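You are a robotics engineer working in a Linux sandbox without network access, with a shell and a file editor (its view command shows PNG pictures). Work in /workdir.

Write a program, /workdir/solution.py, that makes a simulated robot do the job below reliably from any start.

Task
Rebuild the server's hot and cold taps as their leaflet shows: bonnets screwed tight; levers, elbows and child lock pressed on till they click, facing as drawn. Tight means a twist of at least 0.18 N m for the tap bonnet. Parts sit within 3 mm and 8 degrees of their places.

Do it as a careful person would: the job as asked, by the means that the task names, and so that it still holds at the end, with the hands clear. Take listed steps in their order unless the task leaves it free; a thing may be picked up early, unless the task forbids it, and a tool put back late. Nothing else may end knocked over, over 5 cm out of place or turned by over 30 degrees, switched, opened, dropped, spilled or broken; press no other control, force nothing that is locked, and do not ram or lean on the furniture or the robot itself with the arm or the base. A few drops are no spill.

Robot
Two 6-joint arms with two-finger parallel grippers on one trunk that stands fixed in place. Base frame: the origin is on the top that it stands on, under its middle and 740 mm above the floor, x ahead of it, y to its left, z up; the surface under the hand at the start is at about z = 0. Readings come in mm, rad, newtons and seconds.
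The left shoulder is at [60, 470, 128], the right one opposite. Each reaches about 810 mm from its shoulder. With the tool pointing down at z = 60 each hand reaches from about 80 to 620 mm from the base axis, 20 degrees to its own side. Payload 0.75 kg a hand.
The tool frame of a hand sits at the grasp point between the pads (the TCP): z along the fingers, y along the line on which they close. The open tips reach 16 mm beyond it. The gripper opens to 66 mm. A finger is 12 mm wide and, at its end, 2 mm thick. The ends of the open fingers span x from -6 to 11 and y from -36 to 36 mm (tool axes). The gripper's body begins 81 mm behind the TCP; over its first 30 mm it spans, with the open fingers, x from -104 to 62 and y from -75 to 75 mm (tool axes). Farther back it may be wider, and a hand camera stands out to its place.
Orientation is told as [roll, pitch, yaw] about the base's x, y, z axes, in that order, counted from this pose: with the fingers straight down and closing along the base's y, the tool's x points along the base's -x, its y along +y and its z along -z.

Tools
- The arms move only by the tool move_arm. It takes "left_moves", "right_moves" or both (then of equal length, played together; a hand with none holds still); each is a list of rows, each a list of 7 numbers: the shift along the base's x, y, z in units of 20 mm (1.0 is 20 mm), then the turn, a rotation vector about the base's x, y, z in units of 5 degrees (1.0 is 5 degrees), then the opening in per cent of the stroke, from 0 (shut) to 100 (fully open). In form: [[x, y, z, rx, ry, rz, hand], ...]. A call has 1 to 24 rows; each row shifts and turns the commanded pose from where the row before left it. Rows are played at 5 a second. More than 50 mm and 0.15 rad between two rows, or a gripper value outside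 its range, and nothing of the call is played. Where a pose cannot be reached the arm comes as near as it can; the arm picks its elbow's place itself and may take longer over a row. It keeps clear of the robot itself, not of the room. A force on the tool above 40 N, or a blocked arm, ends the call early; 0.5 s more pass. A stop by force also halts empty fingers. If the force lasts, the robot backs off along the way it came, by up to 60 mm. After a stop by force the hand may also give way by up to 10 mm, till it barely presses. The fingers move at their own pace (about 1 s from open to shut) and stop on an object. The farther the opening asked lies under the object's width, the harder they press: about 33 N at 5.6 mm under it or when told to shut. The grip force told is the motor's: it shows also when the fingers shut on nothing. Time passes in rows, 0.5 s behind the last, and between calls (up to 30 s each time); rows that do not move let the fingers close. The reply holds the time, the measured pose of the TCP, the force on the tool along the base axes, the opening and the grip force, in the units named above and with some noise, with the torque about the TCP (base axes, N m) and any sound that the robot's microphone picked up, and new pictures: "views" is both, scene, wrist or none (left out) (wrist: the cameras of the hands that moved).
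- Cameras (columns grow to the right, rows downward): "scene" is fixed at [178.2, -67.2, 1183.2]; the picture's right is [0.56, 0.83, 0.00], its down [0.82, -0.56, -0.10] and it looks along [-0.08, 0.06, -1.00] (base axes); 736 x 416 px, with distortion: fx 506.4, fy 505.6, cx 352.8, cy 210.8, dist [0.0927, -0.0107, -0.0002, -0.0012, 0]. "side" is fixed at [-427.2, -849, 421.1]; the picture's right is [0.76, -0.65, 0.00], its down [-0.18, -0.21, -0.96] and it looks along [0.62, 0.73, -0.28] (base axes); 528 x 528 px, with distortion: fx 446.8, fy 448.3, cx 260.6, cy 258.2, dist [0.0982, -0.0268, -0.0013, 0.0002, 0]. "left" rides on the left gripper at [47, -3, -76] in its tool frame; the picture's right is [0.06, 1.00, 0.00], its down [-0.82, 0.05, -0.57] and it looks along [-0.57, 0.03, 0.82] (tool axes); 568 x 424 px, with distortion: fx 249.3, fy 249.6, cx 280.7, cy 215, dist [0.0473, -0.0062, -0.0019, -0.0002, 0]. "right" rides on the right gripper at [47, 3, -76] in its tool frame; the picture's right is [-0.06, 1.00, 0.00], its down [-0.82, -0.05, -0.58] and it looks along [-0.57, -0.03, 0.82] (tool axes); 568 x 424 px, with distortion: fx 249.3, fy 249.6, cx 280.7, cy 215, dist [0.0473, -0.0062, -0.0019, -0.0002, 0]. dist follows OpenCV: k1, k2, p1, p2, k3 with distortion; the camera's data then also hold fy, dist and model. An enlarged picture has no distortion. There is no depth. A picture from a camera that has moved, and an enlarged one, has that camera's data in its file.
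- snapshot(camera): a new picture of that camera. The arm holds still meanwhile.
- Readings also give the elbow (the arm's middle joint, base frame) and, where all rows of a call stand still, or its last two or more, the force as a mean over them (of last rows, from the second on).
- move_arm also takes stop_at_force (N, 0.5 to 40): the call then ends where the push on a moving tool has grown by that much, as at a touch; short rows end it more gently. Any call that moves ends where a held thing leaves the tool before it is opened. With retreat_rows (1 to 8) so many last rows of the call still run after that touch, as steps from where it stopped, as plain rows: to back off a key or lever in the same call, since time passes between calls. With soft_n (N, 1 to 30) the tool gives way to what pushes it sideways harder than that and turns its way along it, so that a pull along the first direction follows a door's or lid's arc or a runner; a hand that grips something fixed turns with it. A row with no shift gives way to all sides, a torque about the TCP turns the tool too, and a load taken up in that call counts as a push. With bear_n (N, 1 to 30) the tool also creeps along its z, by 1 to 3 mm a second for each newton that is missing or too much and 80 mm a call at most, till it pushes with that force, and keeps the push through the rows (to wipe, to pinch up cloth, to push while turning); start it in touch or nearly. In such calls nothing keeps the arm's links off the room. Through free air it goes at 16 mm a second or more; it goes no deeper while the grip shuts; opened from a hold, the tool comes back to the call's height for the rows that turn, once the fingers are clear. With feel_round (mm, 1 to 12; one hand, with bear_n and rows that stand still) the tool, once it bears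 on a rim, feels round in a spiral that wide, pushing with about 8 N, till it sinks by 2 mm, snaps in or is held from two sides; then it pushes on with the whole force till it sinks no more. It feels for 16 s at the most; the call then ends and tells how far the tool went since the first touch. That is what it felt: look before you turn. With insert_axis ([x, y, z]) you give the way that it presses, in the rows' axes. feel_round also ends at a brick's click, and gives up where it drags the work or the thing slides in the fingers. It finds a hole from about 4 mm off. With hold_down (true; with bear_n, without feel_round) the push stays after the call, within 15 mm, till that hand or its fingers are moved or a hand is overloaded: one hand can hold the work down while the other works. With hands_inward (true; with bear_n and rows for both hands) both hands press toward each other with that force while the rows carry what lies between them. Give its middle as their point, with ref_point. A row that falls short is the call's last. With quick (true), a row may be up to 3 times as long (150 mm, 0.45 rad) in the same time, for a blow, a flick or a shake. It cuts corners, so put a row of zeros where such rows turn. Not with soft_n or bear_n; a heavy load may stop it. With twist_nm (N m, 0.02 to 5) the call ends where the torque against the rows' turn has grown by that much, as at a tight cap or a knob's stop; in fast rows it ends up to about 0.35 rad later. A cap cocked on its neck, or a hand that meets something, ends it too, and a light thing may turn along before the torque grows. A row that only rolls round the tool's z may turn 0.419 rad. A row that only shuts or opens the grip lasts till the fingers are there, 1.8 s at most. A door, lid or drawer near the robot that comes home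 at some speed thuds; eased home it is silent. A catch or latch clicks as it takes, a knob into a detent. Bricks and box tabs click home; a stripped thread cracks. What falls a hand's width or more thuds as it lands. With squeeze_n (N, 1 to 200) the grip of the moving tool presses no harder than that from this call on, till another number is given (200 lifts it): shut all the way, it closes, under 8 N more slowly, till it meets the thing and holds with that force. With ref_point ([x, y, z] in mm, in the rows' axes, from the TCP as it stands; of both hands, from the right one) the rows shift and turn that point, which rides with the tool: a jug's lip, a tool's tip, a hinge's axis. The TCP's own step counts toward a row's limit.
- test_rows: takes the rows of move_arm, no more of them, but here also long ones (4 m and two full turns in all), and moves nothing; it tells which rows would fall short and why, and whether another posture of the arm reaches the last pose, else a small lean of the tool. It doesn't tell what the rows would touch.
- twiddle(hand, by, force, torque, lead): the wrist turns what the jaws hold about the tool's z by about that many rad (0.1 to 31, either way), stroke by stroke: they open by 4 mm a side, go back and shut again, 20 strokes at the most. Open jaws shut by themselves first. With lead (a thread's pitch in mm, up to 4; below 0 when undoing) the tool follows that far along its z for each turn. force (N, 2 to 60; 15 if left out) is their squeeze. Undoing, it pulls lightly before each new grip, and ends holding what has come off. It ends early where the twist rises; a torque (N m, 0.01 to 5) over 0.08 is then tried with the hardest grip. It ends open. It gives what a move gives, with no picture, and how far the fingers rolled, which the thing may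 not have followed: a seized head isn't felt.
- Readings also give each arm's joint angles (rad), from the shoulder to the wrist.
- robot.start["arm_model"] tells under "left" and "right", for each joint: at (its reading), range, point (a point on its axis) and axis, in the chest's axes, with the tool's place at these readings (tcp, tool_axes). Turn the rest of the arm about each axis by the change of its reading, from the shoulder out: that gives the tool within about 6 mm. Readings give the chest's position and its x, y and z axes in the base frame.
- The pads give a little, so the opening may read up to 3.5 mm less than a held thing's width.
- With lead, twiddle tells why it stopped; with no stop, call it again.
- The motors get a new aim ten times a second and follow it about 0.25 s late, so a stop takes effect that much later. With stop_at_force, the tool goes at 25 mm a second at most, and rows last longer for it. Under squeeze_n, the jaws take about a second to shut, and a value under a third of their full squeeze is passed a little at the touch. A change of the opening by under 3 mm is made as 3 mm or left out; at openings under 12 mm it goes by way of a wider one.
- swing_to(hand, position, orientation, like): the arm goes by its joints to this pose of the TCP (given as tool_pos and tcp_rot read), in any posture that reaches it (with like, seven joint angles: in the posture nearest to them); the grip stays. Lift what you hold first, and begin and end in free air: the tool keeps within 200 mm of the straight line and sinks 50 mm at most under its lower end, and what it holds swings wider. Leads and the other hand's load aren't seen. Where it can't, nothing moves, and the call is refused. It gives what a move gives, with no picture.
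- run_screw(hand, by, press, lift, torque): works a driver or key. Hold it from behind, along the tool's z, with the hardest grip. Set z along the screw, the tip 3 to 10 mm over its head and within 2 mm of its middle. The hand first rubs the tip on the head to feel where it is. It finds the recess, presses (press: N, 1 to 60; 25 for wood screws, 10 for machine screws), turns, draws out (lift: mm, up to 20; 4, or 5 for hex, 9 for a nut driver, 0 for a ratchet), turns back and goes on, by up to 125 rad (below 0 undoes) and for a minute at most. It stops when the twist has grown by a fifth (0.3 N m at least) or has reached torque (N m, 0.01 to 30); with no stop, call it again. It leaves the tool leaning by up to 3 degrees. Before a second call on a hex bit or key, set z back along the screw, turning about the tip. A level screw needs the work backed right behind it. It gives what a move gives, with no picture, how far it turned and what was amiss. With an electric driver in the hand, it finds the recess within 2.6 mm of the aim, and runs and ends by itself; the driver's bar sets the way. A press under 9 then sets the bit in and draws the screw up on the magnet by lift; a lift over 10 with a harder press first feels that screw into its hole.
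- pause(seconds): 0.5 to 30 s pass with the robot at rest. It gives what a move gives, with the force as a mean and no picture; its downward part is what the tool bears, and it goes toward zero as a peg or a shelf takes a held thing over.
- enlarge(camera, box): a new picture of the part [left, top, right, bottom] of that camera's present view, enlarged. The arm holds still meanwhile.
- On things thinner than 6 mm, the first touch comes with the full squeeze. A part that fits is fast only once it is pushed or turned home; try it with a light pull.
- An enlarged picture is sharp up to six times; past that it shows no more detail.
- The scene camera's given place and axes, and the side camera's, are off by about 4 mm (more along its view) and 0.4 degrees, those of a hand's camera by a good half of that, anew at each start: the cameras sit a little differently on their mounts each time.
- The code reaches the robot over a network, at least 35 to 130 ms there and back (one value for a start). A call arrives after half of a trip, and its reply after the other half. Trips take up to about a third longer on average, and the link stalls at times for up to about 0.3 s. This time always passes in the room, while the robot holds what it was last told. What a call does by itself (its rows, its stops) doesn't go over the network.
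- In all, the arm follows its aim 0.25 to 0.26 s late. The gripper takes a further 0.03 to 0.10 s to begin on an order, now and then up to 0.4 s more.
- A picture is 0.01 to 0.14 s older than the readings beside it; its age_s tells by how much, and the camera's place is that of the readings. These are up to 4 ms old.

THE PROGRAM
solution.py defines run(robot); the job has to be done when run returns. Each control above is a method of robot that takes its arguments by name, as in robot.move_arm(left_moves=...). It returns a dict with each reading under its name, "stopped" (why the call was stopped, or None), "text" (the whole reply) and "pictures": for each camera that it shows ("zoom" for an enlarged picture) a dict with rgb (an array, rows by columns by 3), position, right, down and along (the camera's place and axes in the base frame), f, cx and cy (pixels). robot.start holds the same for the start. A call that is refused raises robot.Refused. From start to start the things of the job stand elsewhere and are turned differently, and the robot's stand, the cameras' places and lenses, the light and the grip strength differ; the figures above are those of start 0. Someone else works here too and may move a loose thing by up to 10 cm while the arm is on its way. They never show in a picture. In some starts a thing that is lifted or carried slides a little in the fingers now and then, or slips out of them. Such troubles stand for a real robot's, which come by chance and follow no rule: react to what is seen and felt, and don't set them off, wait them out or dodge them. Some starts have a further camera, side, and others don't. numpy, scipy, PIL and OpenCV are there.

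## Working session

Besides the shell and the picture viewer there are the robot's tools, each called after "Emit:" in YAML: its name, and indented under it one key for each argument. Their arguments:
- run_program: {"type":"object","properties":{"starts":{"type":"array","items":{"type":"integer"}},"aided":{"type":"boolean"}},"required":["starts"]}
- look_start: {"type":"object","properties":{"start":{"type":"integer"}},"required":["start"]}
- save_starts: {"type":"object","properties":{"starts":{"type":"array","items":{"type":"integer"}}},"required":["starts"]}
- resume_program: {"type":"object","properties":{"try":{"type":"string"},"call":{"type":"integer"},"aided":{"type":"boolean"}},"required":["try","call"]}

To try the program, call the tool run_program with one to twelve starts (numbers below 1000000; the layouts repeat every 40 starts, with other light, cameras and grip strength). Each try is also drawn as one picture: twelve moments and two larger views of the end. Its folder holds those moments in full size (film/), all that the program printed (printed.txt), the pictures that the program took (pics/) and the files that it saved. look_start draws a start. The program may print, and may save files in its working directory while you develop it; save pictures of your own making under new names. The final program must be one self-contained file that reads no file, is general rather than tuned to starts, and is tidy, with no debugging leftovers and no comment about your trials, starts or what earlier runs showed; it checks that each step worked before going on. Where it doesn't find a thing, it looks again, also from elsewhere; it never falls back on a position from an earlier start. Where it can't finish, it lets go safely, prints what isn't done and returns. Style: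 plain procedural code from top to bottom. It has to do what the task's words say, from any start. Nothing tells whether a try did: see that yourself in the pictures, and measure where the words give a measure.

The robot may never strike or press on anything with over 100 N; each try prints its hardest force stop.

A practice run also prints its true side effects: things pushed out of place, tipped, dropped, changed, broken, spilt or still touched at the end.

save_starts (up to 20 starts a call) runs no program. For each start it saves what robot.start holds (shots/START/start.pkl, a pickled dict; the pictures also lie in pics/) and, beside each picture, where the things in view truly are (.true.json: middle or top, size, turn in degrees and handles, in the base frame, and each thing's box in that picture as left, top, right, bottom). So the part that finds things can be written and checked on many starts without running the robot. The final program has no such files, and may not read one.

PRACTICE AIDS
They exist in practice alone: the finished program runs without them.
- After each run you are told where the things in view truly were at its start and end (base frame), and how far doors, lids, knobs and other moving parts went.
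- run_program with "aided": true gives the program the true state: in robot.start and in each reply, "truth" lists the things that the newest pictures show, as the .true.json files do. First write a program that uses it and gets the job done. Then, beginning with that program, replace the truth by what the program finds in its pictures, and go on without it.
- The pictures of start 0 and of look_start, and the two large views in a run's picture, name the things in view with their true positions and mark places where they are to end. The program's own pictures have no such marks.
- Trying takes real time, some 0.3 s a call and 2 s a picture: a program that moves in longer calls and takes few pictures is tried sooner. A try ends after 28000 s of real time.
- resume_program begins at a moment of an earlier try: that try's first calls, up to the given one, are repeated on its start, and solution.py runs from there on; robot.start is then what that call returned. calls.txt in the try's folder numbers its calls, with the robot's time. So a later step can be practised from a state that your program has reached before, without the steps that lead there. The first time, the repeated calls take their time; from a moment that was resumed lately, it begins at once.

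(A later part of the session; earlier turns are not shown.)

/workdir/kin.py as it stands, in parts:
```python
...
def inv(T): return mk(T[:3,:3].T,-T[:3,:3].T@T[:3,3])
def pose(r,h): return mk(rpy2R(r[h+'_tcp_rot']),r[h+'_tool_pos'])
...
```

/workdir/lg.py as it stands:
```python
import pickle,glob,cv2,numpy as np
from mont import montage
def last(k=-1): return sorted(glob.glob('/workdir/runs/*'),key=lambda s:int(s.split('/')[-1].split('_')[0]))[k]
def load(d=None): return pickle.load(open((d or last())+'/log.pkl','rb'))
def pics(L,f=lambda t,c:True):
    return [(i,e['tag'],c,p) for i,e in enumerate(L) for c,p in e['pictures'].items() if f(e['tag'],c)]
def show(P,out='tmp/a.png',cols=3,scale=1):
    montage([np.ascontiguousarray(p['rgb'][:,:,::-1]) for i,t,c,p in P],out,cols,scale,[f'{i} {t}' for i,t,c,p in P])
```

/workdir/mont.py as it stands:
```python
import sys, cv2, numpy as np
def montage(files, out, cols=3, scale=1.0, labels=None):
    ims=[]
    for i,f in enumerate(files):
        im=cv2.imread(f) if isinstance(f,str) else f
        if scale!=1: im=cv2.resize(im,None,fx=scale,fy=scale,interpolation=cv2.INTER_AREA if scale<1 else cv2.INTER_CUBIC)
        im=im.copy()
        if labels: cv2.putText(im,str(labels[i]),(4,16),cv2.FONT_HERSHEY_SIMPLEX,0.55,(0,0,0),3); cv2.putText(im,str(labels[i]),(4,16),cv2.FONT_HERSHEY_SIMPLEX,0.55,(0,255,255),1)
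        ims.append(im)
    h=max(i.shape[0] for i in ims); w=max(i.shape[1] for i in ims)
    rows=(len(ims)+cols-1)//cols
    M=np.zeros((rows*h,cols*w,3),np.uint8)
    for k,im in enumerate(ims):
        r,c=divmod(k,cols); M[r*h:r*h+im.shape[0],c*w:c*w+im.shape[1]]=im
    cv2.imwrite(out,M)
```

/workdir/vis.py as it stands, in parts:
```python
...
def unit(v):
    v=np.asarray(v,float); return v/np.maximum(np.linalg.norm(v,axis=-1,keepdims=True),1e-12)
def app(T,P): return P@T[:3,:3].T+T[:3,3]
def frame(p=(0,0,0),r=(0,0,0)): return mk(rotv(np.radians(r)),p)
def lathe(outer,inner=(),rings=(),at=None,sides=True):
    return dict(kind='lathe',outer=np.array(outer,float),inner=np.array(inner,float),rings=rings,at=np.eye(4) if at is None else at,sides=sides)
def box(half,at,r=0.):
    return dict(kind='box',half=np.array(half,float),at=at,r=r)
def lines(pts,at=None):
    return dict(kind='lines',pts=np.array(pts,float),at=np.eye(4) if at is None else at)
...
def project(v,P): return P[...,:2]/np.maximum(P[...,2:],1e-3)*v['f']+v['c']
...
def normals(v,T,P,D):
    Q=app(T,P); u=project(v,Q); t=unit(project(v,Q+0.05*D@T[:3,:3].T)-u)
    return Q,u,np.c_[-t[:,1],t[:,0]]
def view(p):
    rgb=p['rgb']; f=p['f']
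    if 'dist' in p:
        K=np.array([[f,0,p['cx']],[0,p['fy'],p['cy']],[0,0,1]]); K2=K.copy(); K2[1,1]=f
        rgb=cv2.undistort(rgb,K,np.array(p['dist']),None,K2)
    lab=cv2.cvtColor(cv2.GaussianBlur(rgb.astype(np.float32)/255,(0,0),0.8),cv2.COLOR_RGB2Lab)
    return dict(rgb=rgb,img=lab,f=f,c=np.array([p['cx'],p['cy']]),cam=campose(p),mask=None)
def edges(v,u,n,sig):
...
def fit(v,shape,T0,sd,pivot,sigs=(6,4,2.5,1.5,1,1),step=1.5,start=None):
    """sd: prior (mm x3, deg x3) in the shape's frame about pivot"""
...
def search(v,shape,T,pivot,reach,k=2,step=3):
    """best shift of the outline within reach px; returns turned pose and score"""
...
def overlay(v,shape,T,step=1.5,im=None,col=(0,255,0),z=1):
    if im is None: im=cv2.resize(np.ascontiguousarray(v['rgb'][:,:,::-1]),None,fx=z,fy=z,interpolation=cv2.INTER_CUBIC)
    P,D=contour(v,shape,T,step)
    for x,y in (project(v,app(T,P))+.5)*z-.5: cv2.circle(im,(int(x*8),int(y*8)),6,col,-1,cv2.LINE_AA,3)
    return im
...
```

```bash
cd /workdir
cat > t9.py <<'E'
from vis import *
from lg import *
from shapefit import *
FP=dict(xa=3.5,xb=-2.5,t=1.5,y0=0,ax=13,ay=12,dx=-12,dy=2.5,z=16)
def fingers(p,w):
    g=type('o',(),p); S=[]
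    for s in (1,-1):
        y=w/2+g.y0
        S.append(lines([(g.ax,s*(y+g.ay),g.z-30),(g.xa,s*(y+g.t),g.z),(g.xa,s*y,g.z),(g.xb,s*y,g.z),(g.dx,s*(y+g.dy),g.z-30)]))
    return S
V=[];Ts=[];Ws=[];X0=[]
for run in ['006_start0','006_start4','006_start7']:
    L=load('runs/'+run)
    for i,t,c,p in pics(L,lambda t,c:t=='finger'):
        h='left' if i<80 else 'right'; w=L[i][h+'_width']
        if w<5: continue
        v=view(p); V.append(v); Ws.append(w); X0.append(inv(v['cam'])@pose(L[i],h))
print(Ws[:10])
# triangulate tip corners by hand-free fit
ims=[]
for v,w,T0 in list(zip(V,Ws,X0)):
    S=fingers(FP,w); T1,s=search(v,S,T0,[0,0,16],30,k=1,step=1); T,q,_=fit(v,S,T0,[3,3,3,.2,.2,.2],[0,0,16],start=T1,step=.7); Ts.append(T)
    ims.append(overlay(v,S,T,.7)[40:330]); print(round(q,2),end=' ')
montage(ims[:8],'tmp/a.png',4,0.85)
pickle.dump((V,Ws,X0,Ts),open('tmp/fing.pkl','wb'))
E
python3 t9.py
```

```text
[65.9, 46.1, 25.9, 9.9, 65.9, 65.9, 46.1, 25.9, 9.9, 65.9]
0.53 0.53 0.52 0.52 0.53 0.5 0.51 0.49 0.52 0.5 0.62 0.53 0.52 0.49 0.62 0.59 0.55 0.51 0.46 0.58 0.51 0.48 0.47 0.48 0.51 0.57 0.54 0.5 0.38 0.57 
```

View /workdir/tmp/a.png

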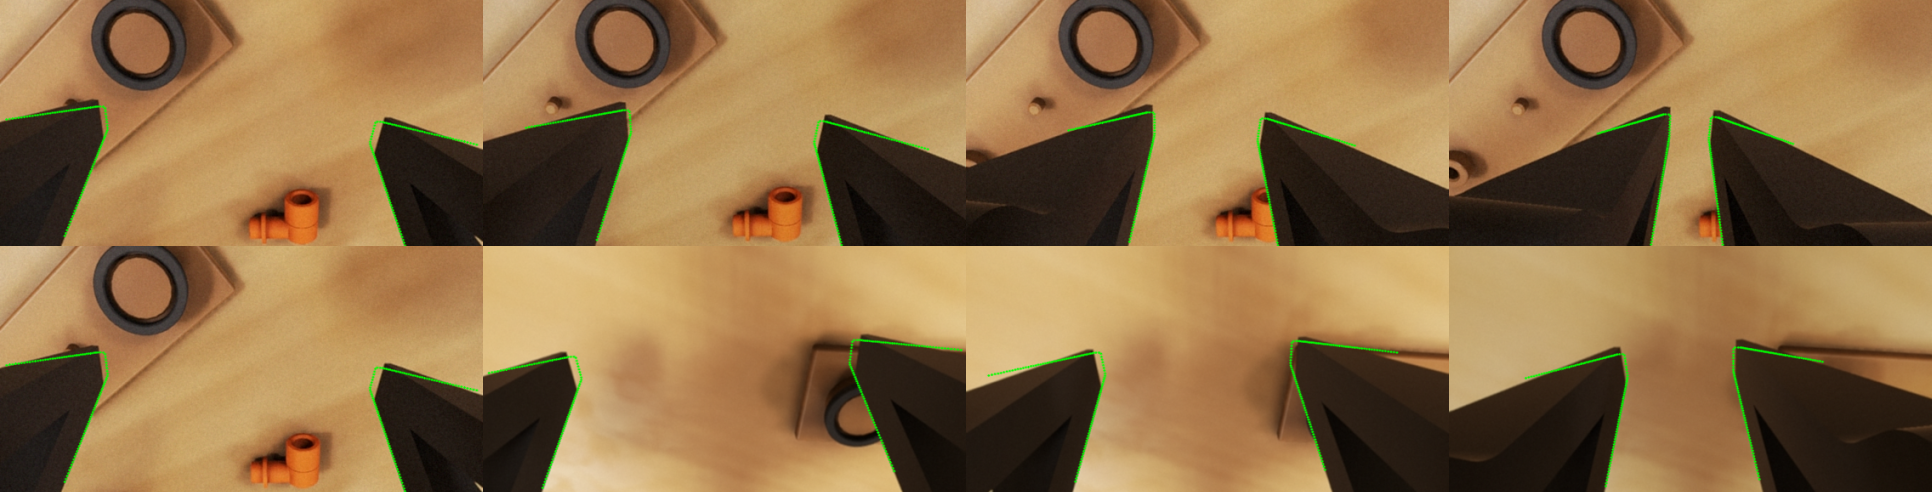

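```bash
cd /workdir; cat > t10.py <<'E'
from vis import *
from lg import *
from scipy.optimize import least_squares
V,Ws,X0,Ts=pickle.load(open('tmp/fing.pkl','rb'))
pts=np.array([(13,12,-9),(4,1.6,16),(4,0,16),(-2.5,0,15),(-10,2,-9)],float)
def fingers(pts,w): return [lines((pts+[0,w/2,0])*[1,s,1]) for s in (1,-1)]
def unpack(x):
    p=x[:15].reshape(5,3).copy(); return p,x[15:].reshape(6,6)
x0=np.r_[pts.ravel(),np.zeros(36)]
for k in range(6):
    E=inv(X0[5*k])@Ts[5*k]; x0[15+6*k:18+6*k]=app(E,np.array([0,0,16.]))-[0,0,16]
x=x0.copy(); sd=np.r_[[4,4,.01,2,1,2,2,1,2,2,1,2,4,4,.01],np.tile([2.3,2.3,2.3,.22,.22,.22],6)]; xp=np.r_[pts.ravel(),np.zeros(36)]
ts=[np.linspace(.03,.97,n)[:,None] for n in (25,3,8,25)]
def samp(p,w):
    P=np.vstack([a+(b-a)*t for a,b,t in zip(p,p[1:],ts)])+[0,w/2,0]; D=np.vstack([np.tile(unit(b-a),(len(t),1)) for a,b,t in zip(p,p[1:],ts)])
    return np.vstack([P,P*[1,-1,1]]),np.vstack([D,D*[1,-1,1]])
for sig in (6,5,4,3,2,1.5,1,1):
    p,m=unpack(x); ob=[]
    for i,(v,w) in enumerate(zip(V,Ws)):
        T=X0[i]@frame(m[i//5][:3],m[i//5][3:]); P,D=samp(p,w); Q,u,n=normals(v,T,P,D); d,wt=edges(v,u,n,sig); ob.append((u+d[:,None]*n,n,wt*((u>3)&(u<[564,418])).all(1)))
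    def res(x):
        p,m=unpack(x); out=[(x-xp)/sd]
        for i,(v,w) in enumerate(zip(V,Ws)):
            T=X0[i]@frame(m[i//5][:3],m[i//5][3:]); P,D=samp(p,w); u,n,wt=ob[i]
            out.append(((project(v,app(T,P))-u)*n).sum(1)*wt/sig)
        return np.concatenate(out)
    s=least_squares(res,x,loss='soft_l1'); x=s.x
p,m=unpack(x); print(p,m,np.sqrt(np.mean(s.fun[51:]**2)))
off=[]
for i in range(40):
    st=pickle.load(open(f'shots/{i}/start.pkl','rb'))
    for h in ('left','right'):
        v=view(st['pictures'][h]); S=fingers(p,st[h+'_width']); T0=inv(v['cam'])@pose(st,h)
        T1,s=search(v,S,T0,[0,0,16],25,k=1,step=1); T,q,_=fit(v,S,T0,[5,5,5,.2,.2,.2],[0,0,16],start=T1,step=.7)
        off.append(np.r_[app(inv(T0)@T,np.array([0,0,16.]))-[0,0,16],q])
off=np.array(off); print(off[::2].mean(0),off[1::2].mean(0),off.std(0),np.sort(off[:,3])[:5],np.abs(off).max(0))
print(p+off[:,:3].mean(0)*[1,0,1])
E
time python3 t10.py
```

```text
[[ 11.71  13.05  -9.  ]
 [  6.77   1.65  16.32]
 [  7.07  -0.01  15.41]
 [ -2.74  -0.1   15.2 ]
 [-11.69   2.43  -9.  ]] [[ 0.19  1.92 -0.62  0.33  0.13  0.52]
 [ 3.35 -1.45 -1.42 -0.16  0.08 -0.14]
 [ 3.97 -0.03  1.42  0.8  -0.04  0.51]
 [-1.42  0.95  2.17  0.02 -0.03 -0.17]
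 [ 3.28 -0.63 -4.61  0.03 -0.03  0.08]
 [-2.32 -2.21  1.51  0.16 -0.09  0.24]] 0.5522633982474369
[ 1.99 -0.12 -0.03  0.96] [ 1.3  -0.5  -0.66  0.95] [1.85 1.49 2.16 0.03] [0.79 0.84 0.88 0.91 0.91] [6.06 3.68 6.52 0.99]
[[ 13.35  13.05  -9.35]
 [  8.42   1.65  15.97]
 [  8.72  -0.01  15.06]
 [ -1.09  -0.1   14.85]
 [-10.05   2.43  -9.35]]
real	0m25.149s
user	0m26.910s
sys	0m2.140s
```

```bash
cd /workdir
cat > partm.py <<'E'
from vis import *
def O(p): return type('o',(),p)
def cup(p):
    g=O(p); return [lathe([(0,g.r),(g.h,g.r)],[(0,g.ri),(g.h-g.c,g.ri),(g.h,g.rc)],[(0,g.r),(g.h,g.r),(g.h,g.rc),(g.h-g.c,g.ri)])]
def stem(p):
    g=O(p); return [lathe([(0,g.rf),(g.a-.01,g.rf),(g.a,g.rc),(g.b,g.rc),(g.b+.01,g.r),(g.c,g.r),(g.h,g.rt)],(),[(0,g.rf),(g.a,g.rc),(g.b,g.rc),(g.h,g.rt)])]
def spring(p):
    g=O(p); return [lathe([(g.z,g.r),(g.h,g.r)],[(0,g.ri),(g.h,g.ri)],[(g.z,g.r),(g.h,g.r)])]
def ring(p):
    g=O(p); return [lathe([(0,g.r),(g.h,g.r)],[(0,g.ri),(g.h,g.ri)],[(0,g.r),(g.h,g.r),(g.h,g.ri)])]
def bonnet(p):
    g=O(p); return [lathe([(0,g.r),(g.a,g.r),(g.h,g.rt)],[(0,g.ri),(g.h,g.ri)],[(0,g.r),(g.h,g.rt),(g.h,g.ri)])]
def lock(p):
    g=O(p); return [lathe([(0,g.r),(g.a,g.r),(g.h,g.rt)],(),[(0,g.r),(g.a,g.r),(g.h,g.rt)])]
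def elbow(p):
    g=O(p); return [lathe([(0,g.r),(g.a,g.r),(g.h,g.rt)],[(0,g.ri),(14,g.ri),(14.1,-1)],[(0,g.r),(0,g.ri),(g.s,g.r),(g.h,g.rt)]),
      lathe([(7,g.ro),(g.f0-.01,g.ro),(g.f0,g.rf),(g.f1,g.rf),(g.f1+.01,g.ro),(g.l,g.ro)],(),[(g.f0,g.rf),(g.f1,g.rf),(g.l,g.ro)],frame([0,0,g.z],[0,90,0]))]
def lever(p,peg):
    g=O(p); S=[lathe([(0,g.r),(g.h,g.r)],(),[(0,g.r),(g.h,g.r)]),
      box([g.nl,g.nw,g.nh],frame([g.nx,0,g.nz],[0,g.na,0]),1.5),box([g.pl,g.pw,g.ph],frame([g.px,0,g.pz],[0,g.pa,0]),g.pr)]
    if peg: S.append(lathe([(g.h,g.gr),(g.gh-1.3,g.gr),(g.gh,g.gr-1)],(),[(g.gh,g.gr-1)]))
    return S
PP=dict(cup=dict(r=10,h=20,ri=3.3,rc=4.8,c=1.5),stem=dict(rf=3,a=13,b=16,rc=7,r=3,c=50,h=52,rt=2),spring=dict(z=0.5,r=6.8,h=15.5,ri=5.4),ring=dict(r=18.5,h=5,ri=14.2),
 bonnet=dict(r=18.5,a=21,h=23,rt=17.6,ri=3.8),lock=dict(r=9,a=11.5,h=14,rt=6.7),elbow=dict(r=9,a=25,h=28,rt=6,ri=5.8,s=14,ro=6.5,f0=21,f1=23,rf=9,l=29,z=20.5),
 lever=dict(r=11,h=19,nl=12,nw=9,nh=4,nx=-20,nz=10,na=-10,pl=11,pw=13,ph=5,px=-41,pz=6,pa=-5,pr=3,gr=3,gh=26))
B=dict(cup=cup,stem=stem,spring=spring,ring=ring,bonnet=bonnet,lock=lock,elbow=elbow,blue=lambda p:lever(p,0),red=lambda p:lever(p,1))
E
cat > t11.py <<'E'
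from partm import *
from lg import *
L=load('runs/005_start0')
def lie(p,yaw,up): return frame(p,[0,0,yaw])@frame([0,0,0],[90*up,0,0])@frame([-10,0,-14])
items=[('stem',15,[361,198,0]),('stem',18,[361,198,0]),('stem',1,[191,-127,0]),('spring',21,[339,261,0]),('spring',24,[339,261,0]),('cup',51,[96,118,0]),('cup',54,[96,118,0]),('cup',0,[100,-5,0]),('lock',57,[121,62,0]),('lock',60,[121,62,0]),('lock',5,[121,62,0]),('bonnet',74,[121,-113,0]),('bonnet',77,[121,-113,0]),('bonnet',2,[121,-113,0]),('ring',8,[232,350,18]),
 ('elbow',27,[350,362,9]),('elbow',30,[350,362,9]),('elbow',33,[350,362,9]),('elbow',80,[22,-90,9]),('elbow',4,[22,-90,9]),('blue',42,[45,306,0]),('blue',45,[45,306,0]),('blue',9,[45,306,0]),('red',64,[6,-300,0]),('red',70,[6,-300,0]),('red',3,[6,-300,0])]
out=[];ims=[]
for n,i,p in items:
    v=view(L[i]['pictures']['zoom']); S=B[n](PP['lever' if n in('red','blue') else n]); C=inv(v['cam'])
    if n=='elbow': c=[lie(p,y,u) for y in range(0,360,8) for u in (1,-1)]
    elif n in('red','blue'): c=[frame(p,[0,0,y])@frame([20,0,0]) for y in range(0,360,8)]
    else: c=[frame(p)]
    r=[search(v,S,C@T,[0,0,10],70 if i>12 else 30,k=3 if i>12 else 1,step=2)+(C@T,) for T in c]; T1,s,T0=max(r,key=lambda x:x[1])
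    T,q,_=fit(v,S,T0,[15,15,15,4,4,8] if i>12 else [4,4,4,.5,.5,8],[0,0,10],(8,6,4,2.5,1.5,1,1),start=T1,step=.8)
    W=v['cam']@T; print(n,i,round(s,2),round(q,2),W[:3,3],np.degrees(np.arccos(W[2,1 if n=='elbow' else 2])).round(1))
    out.append((n,i,T)); z=1 if i>12 else 2
    im=overlay(v,S,T,1.2,z=z); u=project(v,app(T,np.array([-15. if n in('red','blue') else 0,0,14])))*z
    x=int(np.clip(u[0]-135,0,im.shape[1]-270)); y=int(np.clip(u[1]-135,0,im.shape[0]-270)); ims.append(im[y:y+270,x:x+270])
montage(ims,'tmp/a.png',7)
pickle.dump(out,open('tmp/parts.pkl','wb'))
E
time python3 t11.py
```

```text
stem 15 0.36 0.74 [360.66 198.71   1.27] 1.5
stem 18 0.43 0.77 [361.34 195.48   1.04] 2.0
stem 1 0.44 0.84 [ 186.55 -122.59    0.3 ] 0.2
spring 21 0.3 0.61 [345.09 262.03  -9.43] 1.9
spring 24 0.36 0.82 [343.1  255.15  -8.1 ] 1.7
cup 51 0.51 0.75 [ 93.98 117.27   2.28] 2.8
cup 54 0.56 0.78 [ 92.38 116.73   2.04] 3.5
cup 0 0.48 0.78 [94.74 -1.14 -0.53] 0.1
lock 57 0.46 0.75 [119.55  61.67   2.43] 1.3
lock 60 0.52 0.8 [118.48  61.2    2.31] 1.6
lock 5 0.43 0.84 [115.61  66.34  -0.12] 0.1
bonnet 74 0.32 0.65 [ 126.11 -124.81    1.23] 3.2
bonnet 77 0.09 0.52 [ 126.9  -126.58    1.75] 2.5
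bonnet 2 0.34 0.63 [ 115.96 -109.59    0.05] 0.1
ring 8 0.4 0.82 [225.85 354.62  17.14] 0.1
elbow 27 0.34 0.5 [341.57 377.55   8.78] 179.3
elbow 30 0.32 0.56 [341.89 373.89   9.08] 173.4
elbow 33 0.39 0.66 [338.75 378.09   9.11] 179.0
elbow 80 0.19 0.62 [ 48.06 -99.96   7.01] 174.3
elbow 4 0.22 0.53 [ 33.17 -85.2    8.74] 177.0
blue 42 0.42 0.64 [ 43.09 328.16   1.33] 1.0
blue 45 0.46 0.64 [ 41.19 326.33   1.29] 1.5
blue 9 0.31 0.69 [ 39.69 330.88   0.26] 0.2
red 64 0.26 0.51 [  27.39 -294.32   -0.55] 2.9
red 70 0.24 0.45 [  28.07 -294.89   -0.16] 3.3
red 3 0.36 0.71 [  10.8  -278.27   -0.55] 0.2
real	0m8.394s
user	0m8.028s
sys	0m0.444s
```

View /workdir/tmp/a.png

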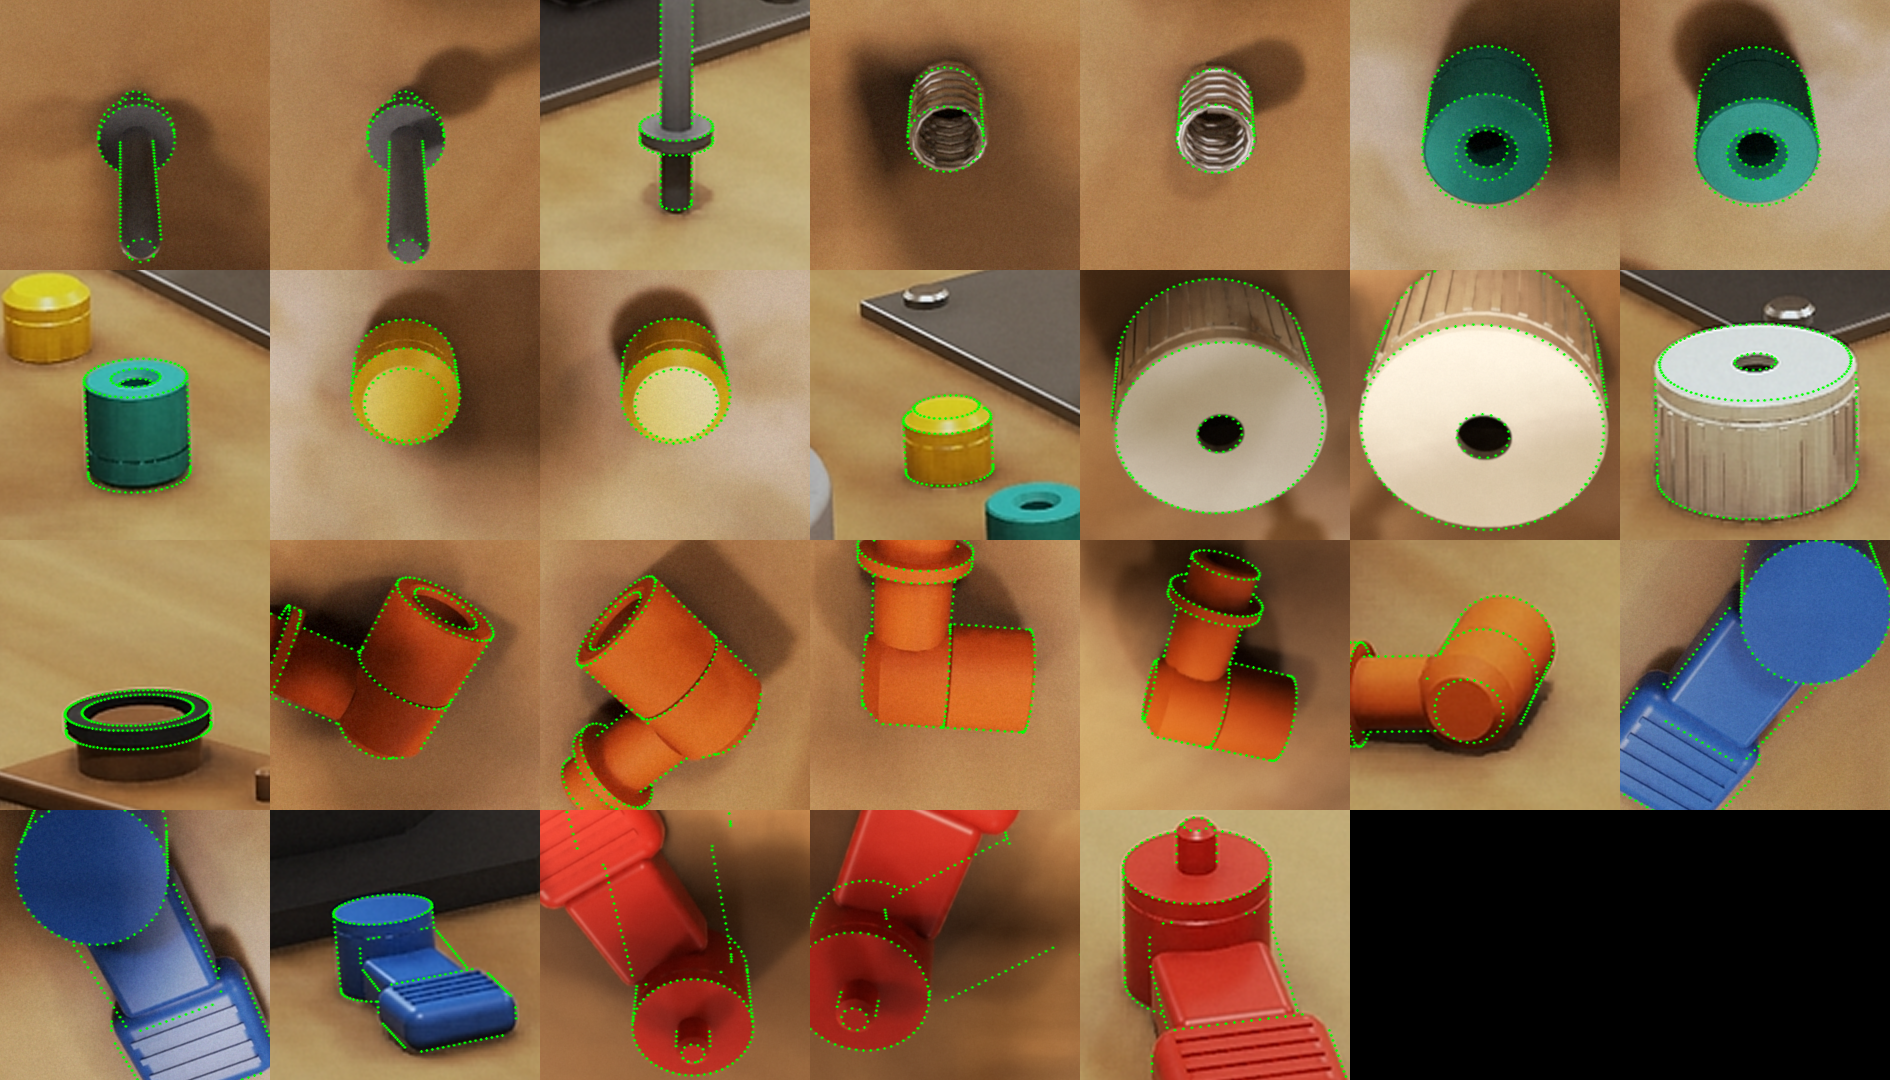

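```bash
cd /workdir && ls && wc -l *.py && cat kin.py dev.py lg.py mont.py
```

```text
__pycache__
dev.py
fixm.py
kin.py
lg.py
mont.py
partm.py
pics
runs
shapefit.py
shots
solution.py
start0
t1.py
t10.py
t11.py
t2.py
t3.py
t4.py
t5.py
t6.py
t7.py
t8.py
t9.py
tmp
vis.py
   61 dev.py
   13 fixm.py
   44 kin.py
    8 lg.py
   15 mont.py
   26 partm.py
   30 shapefit.py
   30 solution.py
   12 t1.py
   37 t10.py
   20 t11.py
   23 t2.py
   34 t3.py
   21 t4.py
   16 t5.py
   26 t6.py
   10 t7.py
   17 t8.py
   25 t9.py
  147 vis.py
  615 total
import numpy as np
from scipy.spatial.transform import Rotation as Ro
np.set_printoptions(precision=2,suppress=True,linewidth=200)
R0=np.diag([-1.,1.,-1.])
JI=[0,1,3,4,5,6]
def rotv(v): return Ro.from_rotvec(v).as_matrix()
def vrot(R): return Ro.from_matrix(R).as_rotvec()
def rpy2R(r): return Ro.from_euler('xyz',r).as_matrix()@R0
def R2rpy(R): return Ro.from_matrix(R@R0.T).as_euler('xyz')
def mk(R,p):
    T=np.eye(4); T[:3,:3]=R; T[:3,3]=p; return T
def inv(T): return mk(T[:3,:3].T,-T[:3,:3].T@T[:3,3])
def pose(r,h): return mk(rpy2R(r[h+'_tcp_rot']),r[h+'_tool_pos'])
def joints(r,h): return np.array(r[h+'_joint angles'])[JI]
def campose(p):
    U,_,V=np.linalg.svd(np.array([p['right'],p['down'],p['along']]).T)
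    return mk(U@V,p['position'])
class Arm:
    def __init__(s,start,h):
        m=start['arm_model'][h]; c=np.array([0,0,128.])
        s.at=np.array(m['at'])[JI]; s.pt=np.array(m['point'])[JI]+c; s.ax=np.array(m['axis'])[JI]
        s.ax/=np.linalg.norm(s.ax,axis=1)[:,None]
        U,_,V=np.linalg.svd(np.array(m['tool_axes']).T)
        s.T0=mk(U@V,np.array(m['tcp'])+c); s.rng=np.array(m['range'])[JI]
    def fk(s,q,jac=False):
        T=np.eye(4); A=[];P=[]
        for j in range(6):
            A.append(T[:3,:3]@s.ax[j]); P.append(T[:3,:3]@s.pt[j]+T[:3,3])
            R=rotv(s.ax[j]*(q[j]-s.at[j])); T=T@mk(R,s.pt[j]-R@s.pt[j])
        T=T@s.T0
        if not jac: return T
        A=np.array(A);P=np.array(P)
        return T,np.vstack([np.cross(A,T[:3,3]-P).T,A.T]),A,P
    def ik(s,T,q):
        q=np.array(q,float)
        for i in range(50):
            F,J,_,_=s.fk(q,True)
            e=np.r_[T[:3,3]-F[:3,3],vrot(T[:3,:3]@F[:3,:3].T)]
            W=np.array([1,1,1,200,200,200.])
            if np.abs(e*W).max()<1e-3: break
            Jw=J*W[:,None]
            d=np.linalg.solve(Jw.T@Jw+1e-1*np.eye(6),Jw.T@(e*W))
            q+=d*min(1,0.3/np.abs(d).max())
        return q
import numpy as np, pickle, cv2, time, json
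from kin import *
class Dev:
    def __init__(s,robot,cmd=None):
        s.robot=robot; s.r=robot.start; s.log=[]; s.out=open('out.txt','w')
        s.cmd={h:pose(s.r,h) for h in ('left','right')} if cmd is None else cmd
        s.arm={h:Arm(robot.start,h) for h in s.cmd}
        s.g={h:100 for h in s.cmd}
        s.truth=robot.start.get('truth')
        s.base={h:robot.start['pictures'][h] for h in s.cmd}
        s.X={h:inv(pose(s.r,h))@campose(s.base[h]) for h in s.cmd}
    def p(s,*a): print(*a,file=s.out,flush=True)
    def rec(s,r,tag):
        if 'time' in r: s.r=r
        if r.get('truth'): s.truth=r['truth']
        e=dict(s.r); e['pictures']=r.get('pictures',{}); e['tag']=tag; e['cmd']={h:T.copy() for h,T in s.cmd.items()}; e['truth']=r.get('truth'); e['g']=dict(s.g)
        s.log.append(e); return r
    def save(s): pickle.dump(s.log,open('log.pkl','wb'))
    def rows(s,h,Ts,g=None):
        rows=[]; C=s.cmd[h]
        if g is not None: s.g[h]=g
        for T in Ts:
            rows.append(list((T[:3,3]-C[:3,3])/20)+list(np.degrees(vrot(T[:3,:3]@C[:3,:3].T))/5)+[s.g[h]]); C=T
        return [[float(v) for v in r] for r in rows]
    def play(s,h,Ts,g=None,tag='',**kw):
        for i in range(0,len(Ts),24):
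            rows=s.rows(h,Ts[i:i+24],g)
            r=s.robot.move_arm(**{h+'_moves':rows},**kw); s.cmd[h]=Ts[i:i+24][-1].copy()
            s.rec(r,tag)
            if r['stopped']: s.p('STOPPED',tag,r['stopped']); s.cmd[h]=pose(r,h); break
            if 'out of reach' in r['text']:
                s.p('SHORT',tag,extra(r)); s.swing(h,pose(r,h)); break
        return r
    def swing(s,h,T,tag='swing'):
        try:
            r=s.robot.swing_to(hand=h,position=[float(v) for v in T[:3,3]],orientation=[float(v) for v in R2rpy(T[:3,:3])],like=s.r[h+'_joint angles'])
            s.cmd[h]=T.copy(); s.rec(r,tag); return r
        except s.robot.Refused as e: s.p('REFUSED',e); s.cmd[h]=pose(s.r,h)
    def line(s,A,B,step=40,ang=8):
        d=B[:3,3]-A[:3,3]; v=vrot(B[:3,:3]@A[:3,:3].T)
        n=int(max(1,np.ceil(np.linalg.norm(d)/step),np.ceil(np.degrees(np.linalg.norm(v))/ang)))
        return [mk(rotv(v*k/n)@A[:3,:3],A[:3,3]+d*k/n) for k in range(1,n+1)]
    def go(s,h,T,g=None,step=40,hold=0,tag='',**kw):
        return s.play(h,s.line(s.cmd[h],T,step)+[T]*hold,g,tag,**kw)
    def via(s,h,T,z=200,g=None,hold=0,tag='',**kw):
        A=s.cmd[h].copy(); A[2,3]=max(z,A[2,3]); B=T.copy(); B[2,3]=max(z,B[2,3])
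        return s.play(h,s.line(s.cmd[h],A)+s.line(A,B)+s.line(B,T)+[T]*hold,g,tag,**kw)
    def snap(s,c,tag=''): return s.rec(s.robot.snapshot(camera=c),tag)
    def zoom(s,c,box,tag=''): return s.rec(s.robot.enlarge(camera=c,box=[int(round(v)) for v in box]),tag)
    def zoom_at(s,c,P,k,tag=''):
        if c in s.cmd: b=s.base[c]; C=pose(s.r,c)@s.X[c]
        else: b=s.robot.start['pictures'][c]; C=campose(b)
        p=(inv(C)@np.r_[P,1])[:3]; H,W=b['rgb'].shape[:2]
        u=cv2.projectPoints(p[None],np.zeros(3),np.zeros(3),np.array([[b['f'],0,b['cx']],[0,b['fy'],b['cy']],[0,0,1]]),np.array(b['dist']))[0].ravel()
        w,hh=W/k,H/k; x=np.clip(u[0]-w/2,0,W-w); y=np.clip(u[1]-hh/2,0,H-hh)
        return s.zoom(c,[x,y,x+w,y+hh],tag)
    def things(s,name): return [t for t in s.truth if name in t['name']]
def tool(p,yaw=0,pitch=0,roll=0):
    return mk(rotv([0,0,np.radians(yaw)])@rotv([0,np.radians(pitch),0])@rotv([np.radians(roll),0,0])@R0,np.array(p,float))

def extra(r): return [l for l in r['text'].split('\n') if not l.startswith(('left_','right_','chest','time','left joints','right joints'))]
import pickle,glob,cv2,numpy as np
from mont import montage
def last(k=-1): return sorted(glob.glob('/workdir/runs/*'),key=lambda s:int(s.split('/')[-1].split('_')[0]))[k]
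def load(d=None): return pickle.load(open((d or last())+'/log.pkl','rb'))
def pics(L,f=lambda t,c:True):
    return [(i,e['tag'],c,p) for i,e in enumerate(L) for c,p in e['pictures'].items() if f(e['tag'],c)]
def show(P,out='tmp/a.png',cols=3,scale=1):
    montage([np.ascontiguousarray(p['rgb'][:,:,::-1]) for i,t,c,p in P],out,cols,scale,[f'{i} {t}' for i,t,c,p in P])
import sys, cv2, numpy as np
def montage(files, out, cols=3, scale=1.0, labels=None):
    ims=[]
    for i,f in enumerate(files):
        im=cv2.imread(f) if isinstance(f,str) else f
        if scale!=1: im=cv2.resize(im,None,fx=scale,fy=scale,interpolation=cv2.INTER_AREA if scale<1 else cv2.INTER_CUBIC)
        im=im.copy()
        if labels: cv2.putText(im,str(labels[i]),(4,16),cv2.FONT_HERSHEY_SIMPLEX,0.55,(0,0,0),3); cv2.putText(im,str(labels[i]),(4,16),cv2.FONT_HERSHEY_SIMPLEX,0.55,(0,255,255),1)
        ims.append(im)
    h=max(i.shape[0] for i in ims); w=max(i.shape[1] for i in ims)
    rows=(len(ims)+cols-1)//cols
    M=np.zeros((rows*h,cols*w,3),np.uint8)
    for k,im in enumerate(ims):
        r,c=divmod(k,cols); M[r*h:r*h+im.shape[0],c*w:c*w+im.shape[1]]=im
    cv2.imwrite(out,M)
```

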